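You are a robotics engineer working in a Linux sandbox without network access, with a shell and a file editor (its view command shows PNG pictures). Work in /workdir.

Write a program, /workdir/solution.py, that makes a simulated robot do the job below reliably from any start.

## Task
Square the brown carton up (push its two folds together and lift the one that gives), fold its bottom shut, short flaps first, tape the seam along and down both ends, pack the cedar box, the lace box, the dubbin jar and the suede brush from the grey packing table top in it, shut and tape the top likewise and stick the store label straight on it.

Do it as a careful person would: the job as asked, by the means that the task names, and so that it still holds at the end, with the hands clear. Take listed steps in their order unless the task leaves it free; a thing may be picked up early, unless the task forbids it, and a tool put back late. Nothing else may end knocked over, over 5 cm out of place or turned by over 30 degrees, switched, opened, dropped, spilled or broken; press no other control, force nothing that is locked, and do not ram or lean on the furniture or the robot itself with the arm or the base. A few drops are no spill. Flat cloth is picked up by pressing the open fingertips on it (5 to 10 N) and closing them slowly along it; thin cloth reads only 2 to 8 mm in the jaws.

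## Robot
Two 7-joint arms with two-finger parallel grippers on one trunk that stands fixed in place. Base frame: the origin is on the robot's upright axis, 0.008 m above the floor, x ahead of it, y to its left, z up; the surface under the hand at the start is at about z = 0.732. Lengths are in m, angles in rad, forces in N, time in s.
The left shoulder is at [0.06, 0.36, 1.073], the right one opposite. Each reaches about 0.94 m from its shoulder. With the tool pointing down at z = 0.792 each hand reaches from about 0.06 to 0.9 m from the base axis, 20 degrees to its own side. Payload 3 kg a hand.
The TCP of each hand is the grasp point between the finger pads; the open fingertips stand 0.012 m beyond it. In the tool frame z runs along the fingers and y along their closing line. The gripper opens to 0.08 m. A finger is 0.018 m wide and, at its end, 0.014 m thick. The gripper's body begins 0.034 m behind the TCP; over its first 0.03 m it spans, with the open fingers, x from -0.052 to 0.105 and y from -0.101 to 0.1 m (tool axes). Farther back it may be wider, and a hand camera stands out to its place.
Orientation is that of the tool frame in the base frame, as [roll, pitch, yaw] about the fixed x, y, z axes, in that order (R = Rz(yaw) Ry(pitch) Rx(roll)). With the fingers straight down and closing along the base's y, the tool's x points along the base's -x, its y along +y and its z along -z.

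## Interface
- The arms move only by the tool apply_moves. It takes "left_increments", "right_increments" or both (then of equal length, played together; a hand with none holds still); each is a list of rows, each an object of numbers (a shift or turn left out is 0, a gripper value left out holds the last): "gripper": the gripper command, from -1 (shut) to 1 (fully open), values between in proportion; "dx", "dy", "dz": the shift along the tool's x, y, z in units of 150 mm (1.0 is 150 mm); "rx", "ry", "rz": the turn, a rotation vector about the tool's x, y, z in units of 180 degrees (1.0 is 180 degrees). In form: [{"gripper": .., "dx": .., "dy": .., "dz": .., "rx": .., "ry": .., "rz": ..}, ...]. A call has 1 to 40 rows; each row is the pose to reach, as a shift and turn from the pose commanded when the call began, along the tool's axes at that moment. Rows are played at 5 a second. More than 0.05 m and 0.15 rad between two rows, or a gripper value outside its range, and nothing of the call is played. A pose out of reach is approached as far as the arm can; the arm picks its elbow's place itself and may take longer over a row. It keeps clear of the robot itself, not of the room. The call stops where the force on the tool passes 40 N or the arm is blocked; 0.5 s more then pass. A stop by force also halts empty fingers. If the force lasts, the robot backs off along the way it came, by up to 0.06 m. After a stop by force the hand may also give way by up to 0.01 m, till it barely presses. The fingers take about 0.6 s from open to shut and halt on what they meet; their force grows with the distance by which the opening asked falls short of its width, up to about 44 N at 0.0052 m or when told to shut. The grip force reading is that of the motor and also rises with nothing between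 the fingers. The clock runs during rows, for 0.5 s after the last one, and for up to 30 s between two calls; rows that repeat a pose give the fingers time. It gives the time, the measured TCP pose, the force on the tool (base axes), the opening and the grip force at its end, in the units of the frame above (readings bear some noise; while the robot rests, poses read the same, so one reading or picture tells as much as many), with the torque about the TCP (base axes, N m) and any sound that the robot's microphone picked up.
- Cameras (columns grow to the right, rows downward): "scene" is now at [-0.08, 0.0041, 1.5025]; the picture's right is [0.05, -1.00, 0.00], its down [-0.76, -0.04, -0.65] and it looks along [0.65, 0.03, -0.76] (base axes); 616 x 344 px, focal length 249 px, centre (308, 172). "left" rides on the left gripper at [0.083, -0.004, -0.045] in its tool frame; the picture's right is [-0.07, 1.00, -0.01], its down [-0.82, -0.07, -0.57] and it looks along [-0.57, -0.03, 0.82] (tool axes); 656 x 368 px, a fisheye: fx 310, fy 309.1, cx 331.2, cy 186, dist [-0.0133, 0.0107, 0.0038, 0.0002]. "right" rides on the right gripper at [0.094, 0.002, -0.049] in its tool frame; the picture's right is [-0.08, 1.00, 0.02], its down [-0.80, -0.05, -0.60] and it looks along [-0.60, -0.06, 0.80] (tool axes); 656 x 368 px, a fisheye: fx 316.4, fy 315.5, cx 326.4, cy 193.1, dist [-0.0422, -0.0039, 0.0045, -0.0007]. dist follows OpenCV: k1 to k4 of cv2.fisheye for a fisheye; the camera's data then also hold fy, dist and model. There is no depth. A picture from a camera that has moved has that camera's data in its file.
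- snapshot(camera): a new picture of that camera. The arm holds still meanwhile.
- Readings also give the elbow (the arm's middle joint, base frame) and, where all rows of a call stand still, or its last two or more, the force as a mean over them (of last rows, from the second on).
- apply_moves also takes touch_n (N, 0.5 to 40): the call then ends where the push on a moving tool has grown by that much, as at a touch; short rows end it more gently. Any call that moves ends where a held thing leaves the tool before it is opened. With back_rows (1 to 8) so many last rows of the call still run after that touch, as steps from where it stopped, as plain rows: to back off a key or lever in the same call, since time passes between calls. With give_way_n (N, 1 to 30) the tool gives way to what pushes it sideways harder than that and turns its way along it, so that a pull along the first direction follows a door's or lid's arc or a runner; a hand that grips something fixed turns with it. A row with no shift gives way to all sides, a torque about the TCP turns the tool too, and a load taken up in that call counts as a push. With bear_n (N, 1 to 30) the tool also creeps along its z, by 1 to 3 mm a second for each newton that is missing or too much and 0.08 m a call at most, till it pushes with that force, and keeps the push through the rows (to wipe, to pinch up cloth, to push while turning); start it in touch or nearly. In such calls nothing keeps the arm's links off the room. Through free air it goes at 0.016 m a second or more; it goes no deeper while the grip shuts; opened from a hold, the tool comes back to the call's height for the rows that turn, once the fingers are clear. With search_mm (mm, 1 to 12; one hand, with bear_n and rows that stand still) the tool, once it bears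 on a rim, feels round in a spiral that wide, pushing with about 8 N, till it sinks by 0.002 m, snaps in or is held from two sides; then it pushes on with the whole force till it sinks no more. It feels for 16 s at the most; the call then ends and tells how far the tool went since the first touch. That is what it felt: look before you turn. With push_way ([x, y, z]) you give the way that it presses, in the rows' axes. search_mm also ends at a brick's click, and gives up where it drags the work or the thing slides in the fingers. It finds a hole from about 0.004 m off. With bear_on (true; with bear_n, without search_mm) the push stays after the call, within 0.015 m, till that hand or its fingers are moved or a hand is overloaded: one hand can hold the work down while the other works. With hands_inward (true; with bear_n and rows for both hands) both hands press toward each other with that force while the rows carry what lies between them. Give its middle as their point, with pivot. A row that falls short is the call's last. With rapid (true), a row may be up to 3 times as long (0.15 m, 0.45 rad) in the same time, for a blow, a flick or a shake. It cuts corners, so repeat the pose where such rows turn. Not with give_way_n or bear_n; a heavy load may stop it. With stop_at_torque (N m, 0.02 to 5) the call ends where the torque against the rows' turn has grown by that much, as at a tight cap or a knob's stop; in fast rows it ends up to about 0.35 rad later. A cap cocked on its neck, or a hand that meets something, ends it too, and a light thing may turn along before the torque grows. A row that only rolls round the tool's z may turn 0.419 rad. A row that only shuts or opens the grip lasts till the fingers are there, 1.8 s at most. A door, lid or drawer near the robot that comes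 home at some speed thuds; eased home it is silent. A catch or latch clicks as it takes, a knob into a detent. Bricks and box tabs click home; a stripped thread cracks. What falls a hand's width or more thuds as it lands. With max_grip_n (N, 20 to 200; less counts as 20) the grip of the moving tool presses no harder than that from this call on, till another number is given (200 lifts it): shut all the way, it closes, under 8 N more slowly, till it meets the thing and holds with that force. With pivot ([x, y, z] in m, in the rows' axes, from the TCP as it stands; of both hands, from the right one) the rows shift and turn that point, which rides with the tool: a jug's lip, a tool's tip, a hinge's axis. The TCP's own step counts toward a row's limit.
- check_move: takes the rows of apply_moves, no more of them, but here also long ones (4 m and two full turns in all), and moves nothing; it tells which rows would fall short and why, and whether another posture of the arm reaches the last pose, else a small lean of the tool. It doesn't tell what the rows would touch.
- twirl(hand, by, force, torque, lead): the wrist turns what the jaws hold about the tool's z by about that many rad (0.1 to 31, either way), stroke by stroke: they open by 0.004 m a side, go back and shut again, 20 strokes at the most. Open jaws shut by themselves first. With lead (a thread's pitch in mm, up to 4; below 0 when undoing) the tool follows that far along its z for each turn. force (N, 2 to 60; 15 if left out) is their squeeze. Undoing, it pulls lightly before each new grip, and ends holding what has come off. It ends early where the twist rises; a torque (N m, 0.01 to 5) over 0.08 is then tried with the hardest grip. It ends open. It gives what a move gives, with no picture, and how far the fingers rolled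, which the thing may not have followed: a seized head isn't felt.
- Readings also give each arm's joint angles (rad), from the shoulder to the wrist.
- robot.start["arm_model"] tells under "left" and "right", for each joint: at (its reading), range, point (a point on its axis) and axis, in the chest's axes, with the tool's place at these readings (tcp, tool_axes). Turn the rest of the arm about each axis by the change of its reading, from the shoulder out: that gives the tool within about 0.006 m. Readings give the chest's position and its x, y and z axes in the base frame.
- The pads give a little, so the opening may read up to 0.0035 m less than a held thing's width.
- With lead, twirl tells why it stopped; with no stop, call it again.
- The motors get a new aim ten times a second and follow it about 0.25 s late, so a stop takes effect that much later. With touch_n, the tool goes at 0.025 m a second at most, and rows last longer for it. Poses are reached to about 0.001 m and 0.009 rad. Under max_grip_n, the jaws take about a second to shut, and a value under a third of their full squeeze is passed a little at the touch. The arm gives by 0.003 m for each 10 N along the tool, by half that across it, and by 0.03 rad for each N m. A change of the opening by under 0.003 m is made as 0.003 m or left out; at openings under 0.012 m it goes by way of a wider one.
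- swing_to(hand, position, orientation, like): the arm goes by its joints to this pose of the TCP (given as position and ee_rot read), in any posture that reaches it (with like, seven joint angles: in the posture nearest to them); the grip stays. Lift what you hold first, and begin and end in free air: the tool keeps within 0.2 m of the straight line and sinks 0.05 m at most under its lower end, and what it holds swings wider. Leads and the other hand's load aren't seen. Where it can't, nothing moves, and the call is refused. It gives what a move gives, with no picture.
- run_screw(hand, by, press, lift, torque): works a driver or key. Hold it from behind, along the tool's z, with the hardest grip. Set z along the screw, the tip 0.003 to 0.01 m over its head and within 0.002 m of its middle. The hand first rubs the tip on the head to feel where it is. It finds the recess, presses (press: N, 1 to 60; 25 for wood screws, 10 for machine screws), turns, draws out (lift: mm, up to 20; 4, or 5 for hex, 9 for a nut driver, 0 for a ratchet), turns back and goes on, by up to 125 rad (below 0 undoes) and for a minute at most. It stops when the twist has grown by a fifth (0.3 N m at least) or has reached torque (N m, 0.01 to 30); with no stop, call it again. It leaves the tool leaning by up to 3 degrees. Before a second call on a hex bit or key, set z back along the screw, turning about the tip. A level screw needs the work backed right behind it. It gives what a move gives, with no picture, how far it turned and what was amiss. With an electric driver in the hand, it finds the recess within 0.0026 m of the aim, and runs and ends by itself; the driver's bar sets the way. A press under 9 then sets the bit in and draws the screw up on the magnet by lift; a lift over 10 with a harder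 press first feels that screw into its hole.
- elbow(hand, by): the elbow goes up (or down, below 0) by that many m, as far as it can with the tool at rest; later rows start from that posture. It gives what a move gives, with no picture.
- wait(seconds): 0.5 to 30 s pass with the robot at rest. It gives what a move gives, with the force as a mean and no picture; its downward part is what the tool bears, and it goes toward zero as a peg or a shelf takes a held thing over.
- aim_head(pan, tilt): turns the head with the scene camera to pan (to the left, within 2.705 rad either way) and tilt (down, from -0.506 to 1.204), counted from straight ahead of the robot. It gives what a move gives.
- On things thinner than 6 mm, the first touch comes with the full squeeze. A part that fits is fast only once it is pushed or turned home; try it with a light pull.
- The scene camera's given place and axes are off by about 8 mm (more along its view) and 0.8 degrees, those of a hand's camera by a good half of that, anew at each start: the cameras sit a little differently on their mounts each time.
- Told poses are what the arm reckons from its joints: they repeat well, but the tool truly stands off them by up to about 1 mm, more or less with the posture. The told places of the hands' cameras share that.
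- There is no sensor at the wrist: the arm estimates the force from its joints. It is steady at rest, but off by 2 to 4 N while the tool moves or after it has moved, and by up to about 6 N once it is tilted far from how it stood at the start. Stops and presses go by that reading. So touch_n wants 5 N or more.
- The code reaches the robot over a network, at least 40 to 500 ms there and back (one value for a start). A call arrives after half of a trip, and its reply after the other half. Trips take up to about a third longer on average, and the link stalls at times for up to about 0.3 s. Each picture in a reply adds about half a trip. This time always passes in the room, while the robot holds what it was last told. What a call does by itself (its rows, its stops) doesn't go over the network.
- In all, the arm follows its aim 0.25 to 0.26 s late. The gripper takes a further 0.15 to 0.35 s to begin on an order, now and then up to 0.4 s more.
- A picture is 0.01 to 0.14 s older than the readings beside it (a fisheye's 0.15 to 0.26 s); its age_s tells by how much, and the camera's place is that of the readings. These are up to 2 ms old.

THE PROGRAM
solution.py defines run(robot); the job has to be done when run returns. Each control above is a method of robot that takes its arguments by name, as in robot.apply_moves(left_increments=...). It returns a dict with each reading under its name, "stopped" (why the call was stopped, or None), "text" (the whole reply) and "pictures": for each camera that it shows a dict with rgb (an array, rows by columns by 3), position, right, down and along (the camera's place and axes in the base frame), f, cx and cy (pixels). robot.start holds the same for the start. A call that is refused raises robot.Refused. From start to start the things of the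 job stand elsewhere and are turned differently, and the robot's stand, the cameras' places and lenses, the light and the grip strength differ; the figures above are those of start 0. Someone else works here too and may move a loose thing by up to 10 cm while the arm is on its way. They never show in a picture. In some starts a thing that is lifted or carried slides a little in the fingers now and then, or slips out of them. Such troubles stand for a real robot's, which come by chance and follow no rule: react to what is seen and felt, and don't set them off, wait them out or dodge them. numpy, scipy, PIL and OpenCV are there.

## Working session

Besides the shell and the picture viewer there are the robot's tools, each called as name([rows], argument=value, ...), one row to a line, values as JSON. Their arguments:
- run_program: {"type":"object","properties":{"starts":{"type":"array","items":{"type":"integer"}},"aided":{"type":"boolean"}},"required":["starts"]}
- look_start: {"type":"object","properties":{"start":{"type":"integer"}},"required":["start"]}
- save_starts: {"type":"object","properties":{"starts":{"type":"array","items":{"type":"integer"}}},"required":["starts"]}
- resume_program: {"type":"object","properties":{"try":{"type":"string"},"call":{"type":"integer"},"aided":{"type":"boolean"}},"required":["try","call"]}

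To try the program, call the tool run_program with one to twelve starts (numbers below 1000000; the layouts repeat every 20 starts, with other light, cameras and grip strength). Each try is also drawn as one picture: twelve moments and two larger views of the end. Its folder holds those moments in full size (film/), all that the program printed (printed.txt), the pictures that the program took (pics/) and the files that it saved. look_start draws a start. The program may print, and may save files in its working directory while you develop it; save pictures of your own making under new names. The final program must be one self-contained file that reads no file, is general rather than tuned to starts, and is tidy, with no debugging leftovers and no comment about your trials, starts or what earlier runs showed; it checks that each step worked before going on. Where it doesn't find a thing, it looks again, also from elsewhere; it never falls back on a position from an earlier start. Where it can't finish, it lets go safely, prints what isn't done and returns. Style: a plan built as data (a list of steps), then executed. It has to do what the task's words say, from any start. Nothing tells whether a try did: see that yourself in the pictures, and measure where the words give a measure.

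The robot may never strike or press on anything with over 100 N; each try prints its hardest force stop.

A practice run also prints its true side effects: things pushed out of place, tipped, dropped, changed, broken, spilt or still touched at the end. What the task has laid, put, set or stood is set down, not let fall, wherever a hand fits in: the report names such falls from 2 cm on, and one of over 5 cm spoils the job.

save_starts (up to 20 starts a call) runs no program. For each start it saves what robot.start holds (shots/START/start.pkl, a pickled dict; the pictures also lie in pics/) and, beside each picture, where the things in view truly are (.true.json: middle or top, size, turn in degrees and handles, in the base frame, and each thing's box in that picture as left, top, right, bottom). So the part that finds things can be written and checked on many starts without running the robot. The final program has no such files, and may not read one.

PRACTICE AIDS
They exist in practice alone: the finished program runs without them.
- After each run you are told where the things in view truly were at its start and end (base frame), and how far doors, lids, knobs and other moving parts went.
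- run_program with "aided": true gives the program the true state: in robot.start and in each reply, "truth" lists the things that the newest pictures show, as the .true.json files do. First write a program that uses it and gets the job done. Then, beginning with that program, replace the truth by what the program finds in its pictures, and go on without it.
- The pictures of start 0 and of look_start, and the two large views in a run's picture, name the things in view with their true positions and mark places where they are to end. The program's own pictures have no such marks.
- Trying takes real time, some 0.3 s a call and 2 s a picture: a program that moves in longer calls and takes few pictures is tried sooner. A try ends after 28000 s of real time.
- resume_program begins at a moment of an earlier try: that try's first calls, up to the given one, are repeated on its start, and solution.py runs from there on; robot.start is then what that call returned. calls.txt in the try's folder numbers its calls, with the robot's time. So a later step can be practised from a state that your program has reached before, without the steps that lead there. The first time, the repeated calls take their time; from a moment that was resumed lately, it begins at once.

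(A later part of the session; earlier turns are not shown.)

View /tmp/a.png

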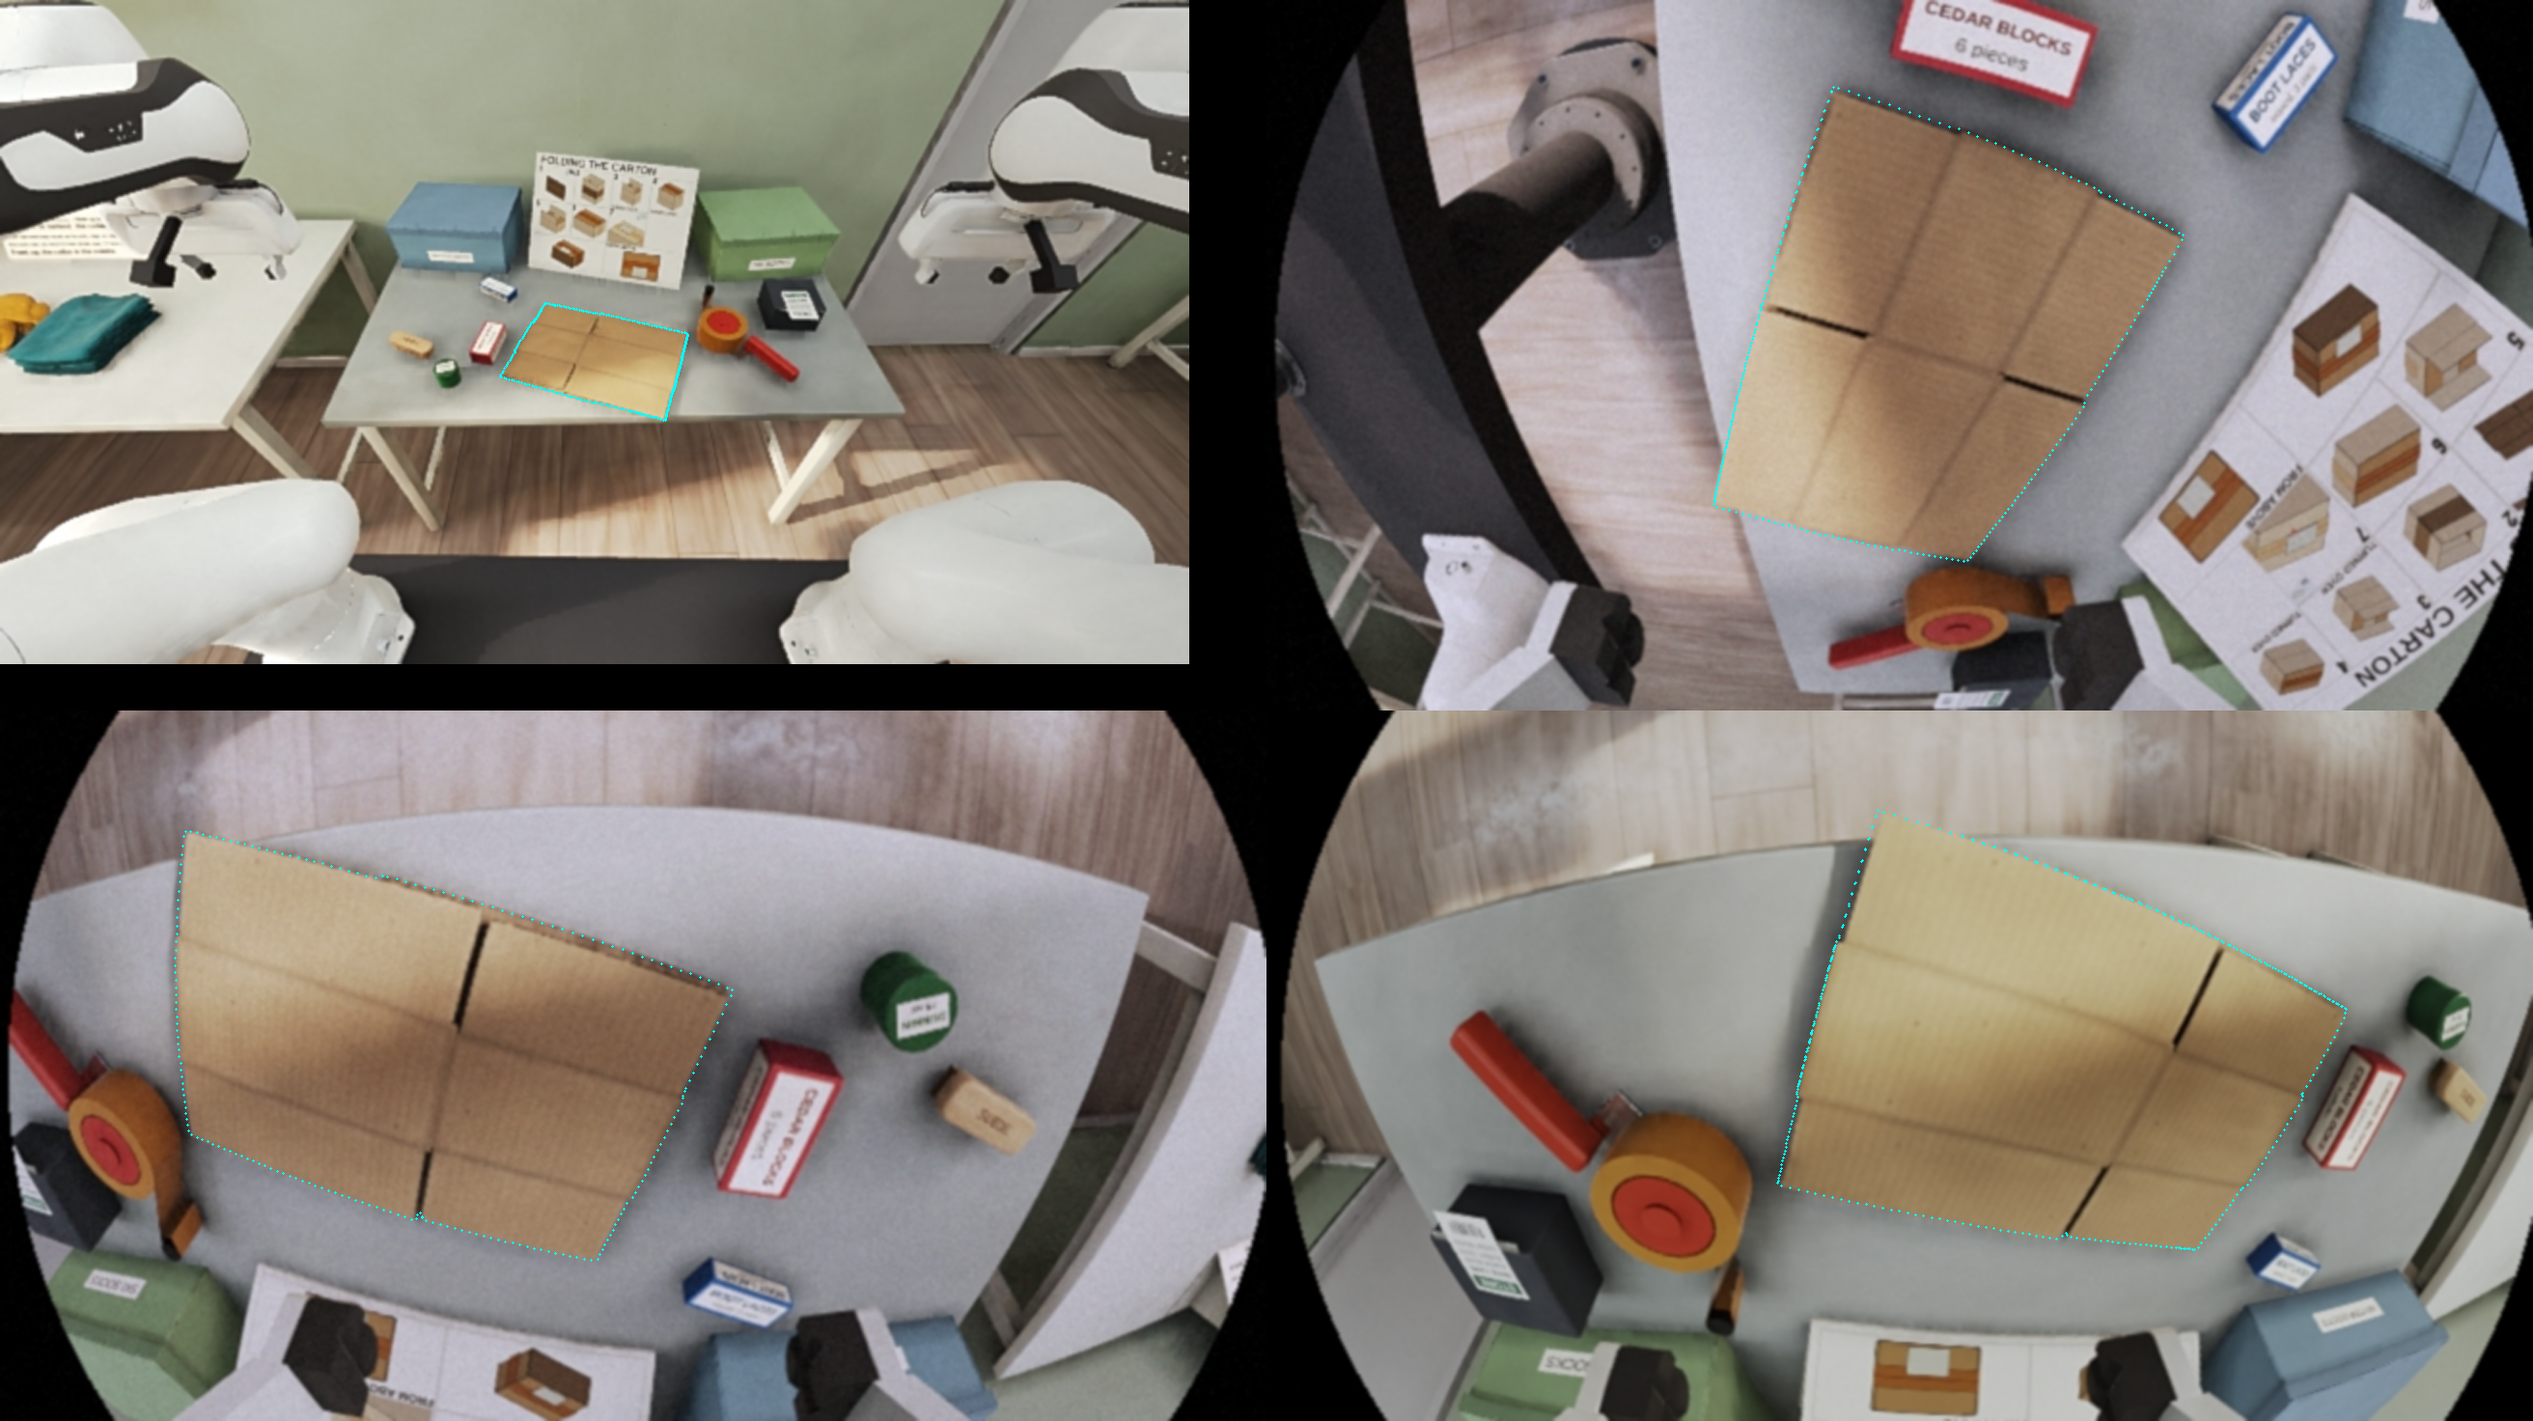

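```bash
cd /workdir && ls . src dev data runs | head -150
```

```text
.:
data
dev
pics
runs
shots
solution.py
src
start0

data:
060
061
066_start22.pkl
066_start27.pkl

dev:
cam.py
col.py
d.py
e1.py
e10.py
e11.py
e12.py
e13.py
e14.py
e15.py
e16.py
e17.py
e18.py
e19.py
e2.py
e20.py
e21.py
e22.py
e23.py
e24.py
e25.py
e26.py
e27.py
e28.py
e29.py
e2b.py
e3.py
e30.py
e31.py
e32.py
e33.py
e34.py
e35.py
e36.py
e37.py
e38.py
e39.py
e4.py
e40.py
e5.py
e6.py
e7.py
e8.py
e9.py
flip.py
k1.py
k2.py
k3.py
k4.py
k5.py
k6.py
k7.py
kin.py
lay.py
lib0.py
m.py
rec.py
sq.py
tr.py
vk.py
where.py

runs:
002_start0
003_start16
004_start0
005_start9
006_start9
007_start9
008_start9
009_start9
010_start0
011_start0
012_start10
013_start10
014_start10
015_start10
015_start9
016_start10
017_start14
018_start14
019_start14
020_start14
021_start14
022_start14
023_start14
024_start14
025_start14
026_start14
027_start14
028_start14
029_start14
030_start14
031_start14
032_start14
033_start14
034_start14
035_start14
036_start14
037_start14
038_start14
039_start14
040_start14
041_start14
042_start14
043_start14
044_start14
045_start14
046_start14
047_start14
048_start14
049_start14
050_start14
051_start14
052_start14
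053_start14
054_start14
055_start14
056_start14
057_start14
058_start14
059_start14
060_start14
061_start14
062_start14
063_start14
064_start14
065_start14
066_start22
066_start27

src:
```

```bash
cd /workdir && cat src/00_head.py src/10_geom.py src/20_arms.py src/30_poses.py
```

```text
"""Make up the brown carton, pack it, tape it and label it.

The job is the list PLAN at the end of this file; run() carries it out step by step.
Lengths are in metres and angles in degrees, unless a name says otherwise.
"""
import itertools
import re
from collections import namedtuple

import cv2
import numpy as np
from scipy import ndimage
from scipy.spatial import ConvexHull
from scipy.spatial.transform import Rotation

X, Y, Z = np.eye(3)
HANDS = ('left', 'right')
SIDE = {'left': 1, 'right': -1}

# The carton: its creases, its flaps and its board.
LONG, SHORT, WALL, FLAP, BOARD = 0.22, 0.15, 0.101, 0.076, 0.0035
FLAT_LENGTH, TUBE_LENGTH, FLAT_THICKNESS = LONG + SHORT, WALL + 2 * FLAP, 0.012
RIM_ON_FLAPS, RIM_UPRIGHT = 0.176, 0.1025      # height of the upper long flaps' creases

# Length, width and height of the goods.
GOODS = {'suede brush': (0.11, 0.036, 0.032), 'cedar box': (0.1, 0.05, 0.036),
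         'lace box': (0.095, 0.04, 0.026), 'dubbin jar': (0.052, 0.052, 0.044)}

# The tape gun, in its own frame: x toward the nose, z along the roll's axle.
GUN_WIDTH, ROLLER_RADIUS = 0.058, 0.0125
GUN_GRIP, GUN_ROLLER = np.array([-0.048, -0.017, 0.004]), np.array([0.141, -0.05, 0.0])

LABEL_LENGTH, LABEL_WIDTH, FEEDER_HEIGHT = 0.09, 0.06, 0.075


class Trouble(Exception):
    """A step did not go as it should."""


class Blocked(Trouble):
    """A move was stopped or fell short."""


class Slipped(Trouble):
    """What the hand held is no longer in it."""


# ---------------------------------------------------------------- geometry

def sin(degrees):
    return np.sin(np.radians(degrees))


def cos(degrees):
    return np.cos(np.radians(degrees))


def unit(v):
    v = np.asarray(v, float)
    return v / np.maximum(np.linalg.norm(v, axis=-1, keepdims=True), 1e-12)


def heading(v):
    return float(np.degrees(np.arctan2(v[1], v[0])))


def wrap(angle, period=360):
    return (angle + period / 2) % period - period / 2


def rot(axis, degrees):
    return Rotation.from_rotvec(unit(axis) * np.radians(degrees)).as_matrix()


def pointing(fingers, camera):
    """Tool orientation with the fingers along one direction and the camera toward another."""
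    z = unit(fingers)
    x = unit(camera - np.dot(camera, z) * z)
    return np.column_stack([x, np.cross(z, x), z])


def leaning(toward, degrees, camera):
    """Tool orientation with the fingers down and tipped toward a level direction."""
    return pointing(toward * sin(degrees) - Z * cos(degrees), camera)


def upright(camera_heading):
    return pointing(-Z, rot(Z, camera_heading) @ X)


class Pose(namedtuple('Pose', 'p R width', defaults=[None])):
    """Place and orientation of a tool, and the opening of its jaws (None leaves them be)."""

    def moved(self, shift):
        return self._replace(p=self.p + shift)

    def jaws(self, width):
        return self._replace(width=width)


class Place:
    """A level frame on the table: e runs along a thing, s to the left of that."""

    def __init__(self, origin, yaw):
        self.origin, self.yaw = np.array(origin, float), float(yaw)
        self.e = np.array([cos(yaw), sin(yaw), 0.0])
        self.s = np.array([-sin(yaw), cos(yaw), 0.0])
        self.axes = np.array([self.e, self.s, Z])

    def __call__(self, e=0.0, s=0.0, z=0.0):
        return self.origin + e * self.e + s * self.s + z * Z

    def world(self, points):
        return self.origin + np.asarray(points) @ self.axes

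    def local(self, points):
        return (np.asarray(points) - self.origin) @ self.axes.T

    def shifted(self, e=0.0, s=0.0, z=0.0, turn=0.0):
        return Place(self(e, s, z), self.yaw + turn)

    def distance(self, other):
        return float(np.linalg.norm((self.origin - other.origin)[:2]))


# ---------------------------------------------------------------- the arms

ROW_LIMIT, JAW_LIMIT = 40, 0.08
WRIST_STOP = {'left': -40, 'right': 55}     # camera heading that a wrist cannot turn through


def tip_and_twist(hand, R):
    """An orientation as the tipping of the fingers and the twist about them (rad)."""
    z = R[:, 2]
    tipping = unit(np.cross(-Z, z)) * np.arccos(np.clip(-z[2], -1, 1))
    twist = heading(Rotation.from_rotvec(-tipping).apply(R[:, 0]))
    twist = (twist - WRIST_STOP[hand]) % 360 + WRIST_STOP[hand]
    return np.array([tipping[0], tipping[1], np.radians(twist)])


def orientation(angles):
    return Rotation.from_rotvec([angles[0], angles[1], 0]).as_matrix() @ upright(np.degrees(angles[2]))


def angle_between(A, B):
    return Rotation.from_matrix(A.T @ B).magnitude()


class Arms:
    """Moves the hands along poses given in the base frame."""

    def __init__(self, robot):
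        self.robot = robot
        self.readings = dict(robot.start)
        self.aim = {hand: self.pose(hand) for hand in HANDS}      # what each hand was last told
        self.holds = dict.fromkeys(HANDS)                         # least width of what it holds

    def pose(self, hand):
        R = Rotation.from_euler('xyz', self.readings[hand + '_ee_rot']).as_matrix()
        return Pose(np.array(self.readings[hand + '_position'], float), R)

    def width(self, hand):
        return float(self.readings[hand + '_gripper_width'])

    def force(self, hand):
        return np.array(self.readings[hand + '_ft_force'], float)

    def call(self, control, **arguments):
        reply = getattr(self.robot, control)(**arguments)
        self.readings.update(reply)
        return reply

    def rows(self, paths, step, turn):
        """Paths cut into rows of at most that step (m) and turn (rad), in time with each other."""
        rows = {hand: [] for hand in paths}
        last = {hand: np.r_[self.aim[hand].p, tip_and_twist(hand, self.aim[hand].R)] for hand in paths}
        for poses in zip(*paths.values()):
            goal = {hand: np.r_[pose.p, tip_and_twist(hand, pose.R)] for hand, pose in zip(paths, poses)}
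            gaps = [goal[hand] - last[hand] for hand in paths]
            count = max(max(np.linalg.norm(d[:3]) / step, (np.hypot(*d[3:5]) + abs(d[5])) / turn) for d in gaps)
            count = max(1, int(np.ceil(count - 1e-6)))
            for hand, pose in zip(paths, poses):
                for v in np.linspace(last[hand], goal[hand], count + 1)[1:]:
                    rows[hand].append(Pose(v[:3], orientation(v[3:]), pose.width))
            last = goal
        return rows

    def increments(self, rows):
        arguments = {}
        for hand, poses in rows.items():
            start, coded = self.aim[hand], []
            for pose in poses:
                shift = start.R.T @ (pose.p - start.p) / 0.15
                turn = Rotation.from_matrix(start.R.T @ pose.R).as_rotvec() / np.pi
                row = dict(zip(('dx', 'dy', 'dz', 'rx', 'ry', 'rz'), map(float, [*shift, *turn])))
                if pose.width is not None:
                    row['gripper'] = float(np.clip(2 * pose.width / JAW_LIMIT - 1, -1, 1))
                coded.append(row)
            arguments[hand + '_increments'] = coded
        return arguments

    def go(self, paths, step=0.04, turn=0.14, hold=0, **options):
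        """Play {hand: poses}. Returns whether a touch that was asked for ended the move."""
        rows = {hand: poses + poses[-1:] * hold for hand, poses in self.rows(paths, step, turn).items()}
        alarms = 0
        while any(rows.values()):
            count = min(len(list(itertools.takewhile(lambda pose: angle_between(self.aim[hand].R, pose.R) < 2.9,
                                                     poses[:ROW_LIMIT]))) for hand, poses in rows.items())
            reply = self.call('apply_moves', **self.increments({h: r[:count] for h, r in rows.items()}), **options)
            reason = reply['stopped'] or ('out of reach' if 'out of reach' in reply['text'] else None)
            for hand, poses in rows.items():
                self.aim[hand] = self.pose(hand) if reason else poses[count - 1].jaws(None)
            for hand in rows:
                self.check_hold(hand)
            if reason and 'left the tool' in reason and alarms < 3:
                alarms += 1
                row = re.search(r'row (\d+)', reason)
                count = int(row.group(1)) - 1 if row else count
            elif reason and 'touch_n' in options and 'out of reach' not in reason:
                return True
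            elif reason:
                raise Blocked(reason)
            rows = {hand: poses[count:] for hand, poses in rows.items()}
        return False

    def move(self, hand, *poses, **options):
        return self.go({hand: poses}, **options)

    def both(self, *pairs, **options):
        """Play (left pose, right pose) pairs."""
        return self.go(dict(zip(HANDS, zip(*pairs))), **options)

    def shift(self, hand, by, width=None, **options):
        return self.move(hand, self.aim[hand].moved(by).jaws(width), **options)

    def can_reach(self, hand, *poses):
        rows = self.rows({hand: poses}, step=1.0, turn=0.8)
        return 'short' not in self.robot.check_move(**self.increments(rows))['text']

    def settle(self, *hands):
        """In free air a hand is where it was told to be."""
        for hand in hands:
            self.aim[hand] = self.pose(hand)

    def grip(self, hand, least, force=200):
        """Shut on a thing that is at least that wide."""
        self.shift(hand, 0, width=0, hold=4, max_grip_n=force)
        self.holds[hand] = least
        self.check_hold(hand)

    def check_hold(self, hand):
        if self.holds[hand] is not None and self.width(hand) < self.holds[hand]:
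            self.holds[hand] = None
            raise Slipped(f'the {hand} hand is empty')

    def release(self, hand, *widths):
        self.holds[hand] = None
        self.move(hand, *[self.aim[hand].jaws(width) for width in widths], hold=2, max_grip_n=200)

    def bear(self, hand, newtons):
        """Press down with that force, and go on pressing while the other hand works."""
        aim = self.aim[hand]
        self.move(hand, aim, hold=5, bear_n=newtons, bear_on=True, push_way=[float(v) for v in aim.R.T @ -Z])
        self.aim[hand] = Pose(self.pose(hand).p - 0.0003 * newtons * Z, aim.R)


# ---------------------------------------------------------------- where the hands go

TIP = 0.011      # from the TCP to the fingertips


def fingertip(point, R, width, edge=0, side=0.0):
    """The pose that puts the fingertips on a point: edge 1 is their camera side, -1 the other."""
    return Pose(point - R @ [0.009 * edge, side, TIP], R, width)


def at_folds(flat, a, b, tilt_a, tilt_b):
    """Both hands against the folds of the lying carton, which are at a and b (along, up)."""
    return tuple(fingertip(flat(along - FLAT_LENGTH / 2, 0, up), leaning(inward, tilt, -inward), 0, edge=-1)
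                 for (along, up), tilt, inward in ((a, tilt_a, flat.e), (b, tilt_b, -flat.e)))


def prising(flat, angle, squeeze, up=0.0):
    """The folds pushed together and the right one lifted, till the walls stand at that angle."""
    return at_folds(flat, (squeeze / 2, up + 0.0022),
                    (LONG + SHORT * cos(angle) - squeeze / 2, up + 0.002 + SHORT * sin(angle)), 7, 12)


def overbending(flat, angle, slope, tilt_a, tilt_b, squeeze, lift):
    """The open carton between the hands, with the line between its folds rising at that slope."""
    diagonal = np.array([LONG + SHORT * cos(angle), SHORT * sin(angle)])
    rocked = max(heading(diagonal) - slope, 0)
    a = np.array([LONG - LONG * cos(rocked), LONG * sin(rocked) + lift + 0.0023])
    b = a + (np.linalg.norm(diagonal) - squeeze) * np.array([cos(slope), sin(slope)])
    return at_folds(flat, a, b, tilt_a, tilt_b)


def upending(tube, height, angle, lift, width=0):
    """The right hand on the upper bottom flap of the lying tube, which is tipped up by that angle."""
    turn = rot(-tube.e, angle)
    middle = tube(0, 0, TUBE_LENGTH / 2 * sin(angle) + (height / 2 + 0.002) * cos(angle) + lift)
    return Pose(middle + turn @ (-(TUBE_LENGTH / 2 - 0.02) * tube.s + height / 2 * Z),
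                turn @ pointing(tube.s, tube.e), width)


def on_flap(crease, inward, angle, radius, off):
    """A point off the outer face of a flap that is folded inward by that angle."""
    return crease + radius * (sin(angle) * inward + cos(angle) * Z) + off * (sin(angle) * Z - cos(angle) * inward)


def on_short_flap(rim, end, tilt, camera, angle, off=0.0, up=0.0):
    inward = -end * rim.e
    R = leaning(inward, tilt, camera)
    bulk = 0.014 * abs((cos(angle) * inward - sin(angle) * Z) @ R[:, 1])
    radius = np.interp(angle, [0, 30, 80], [0.068 - 0.014 * sin(tilt), 0.066 - 0.014 * sin(tilt + 30), 0.043])
    return fingertip(on_flap(rim(end * LONG / 2, 0, up - BOARD), inward, angle, radius, bulk + off), R, 0)


def holding_short_flaps(rim, up):
    return Pose(rim(0, 0.04, up + 0.002), pointing(-Z, rim.s), JAW_LIMIT)


def on_long_flap(rim, hand, angle, up=0.0):
    """A hand on the long flap on its side. The right one ends nearly upright, to hold the carton."""
    inward = -SIDE[hand] * rim.s
    e, last_tilt = {'left': (0.0, 33), 'right': (0.02, 13)}[hand]
    tilt = np.interp(angle, [-20, 20, 57, 90], [0, 33, 33, last_tilt])
    R = leaning(inward, tilt, -inward)
    radius = np.interp(angle, [-25, -10, 50, 90], [FLAP, 0.066, 0.066, 0.055])
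    point = on_flap(rim(e, SIDE[hand] * SHORT / 2, up), inward, angle, radius,
                    BOARD + 0.018 * sin(max(0, angle + tilt - 90)))
    return fingertip(point + R[:, 2] * np.interp(angle, [-25, -10], [TIP, 0]), R, JAW_LIMIT, edge=-1)


def holding_long_flaps(face, up, width):
    return fingertip(face(-0.07, 0, up), leaning(face.e, 10, -face.e), width, edge=1)


def pressing(face, e, s, up, width=0, tilt=10):
    """The left fingertips on the carton's upper face."""
    return fingertip(face(e, s, up), leaning(-face.s, tilt, face.s), width, edge=1)


def spreading(rim, angle, radius=0.062):
    """Both hands inside the long flaps, which are bent outward by that angle."""
    return tuple(Pose(on_flap(rim(0, side * SHORT / 2), side * rim.s, angle, radius, 0.017),
                      leaning(-side * rim.s, 8, side * rim.s), 0) for side in (1, -1))


def holding_gun(origin, axes):
    return Pose(origin + axes @ GUN_GRIP, axes @ upright(180))


def taping(face, e, up, pitch):
    """The gun over the seam, nose down by that pitch, with the roller's axle at (e, up)."""
    axes = rot(face.s, pitch) @ np.column_stack([face.e, Z, -face.s])
    return holding_gun(face(e, 0, up) - axes @ GUN_ROLLER, axes)


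def clamping(place, angle, below, squeeze, lift):
    """Both hands against the long walls, that far below the taped face, with the carton turned over by that angle."""
    half = (RIM_ON_FLAPS + BOARD) / 2
    turn, tilt = rot(place.s, angle), 13 * (1 - angle / 90)
    middle = place(0, 0, (LONG / 2 + BOARD) * abs(sin(angle)) + half * abs(cos(angle)) + lift)
    edge = -1 if tilt > 0 else 1
    poses = []
    for inward in (-place.s, place.s):
        point = -0.05 * place.e + (half - below - 0.009 * edge) * Z - inward * (SHORT / 2 + BOARD + 0.001 - squeeze)
        poses.append(fingertip(middle + turn @ point, turn @ leaning(inward, 90 - tilt, -Z), JAW_LIMIT, edge))
    return tuple(poses)


def reaching_in(place, roll, tilt, e, s, up, width=None):
    """The left hand in the open carton, with its palm lengthwise between the short walls."""
    R = rot(place.s, -roll) @ rot(place.e, tilt) @ pointing(-Z, place.s)
    return Pose(place(e + 0.074 * (R[:, 2] @ place.e), s, up), R, width)


def laying_label(face, up, width, back=0.0):
    return Pose(face(-0.0355, -0.066 - back, up + width / 2), rot(face.s, 6) @ pointing(face.s, -face.e), width)
```

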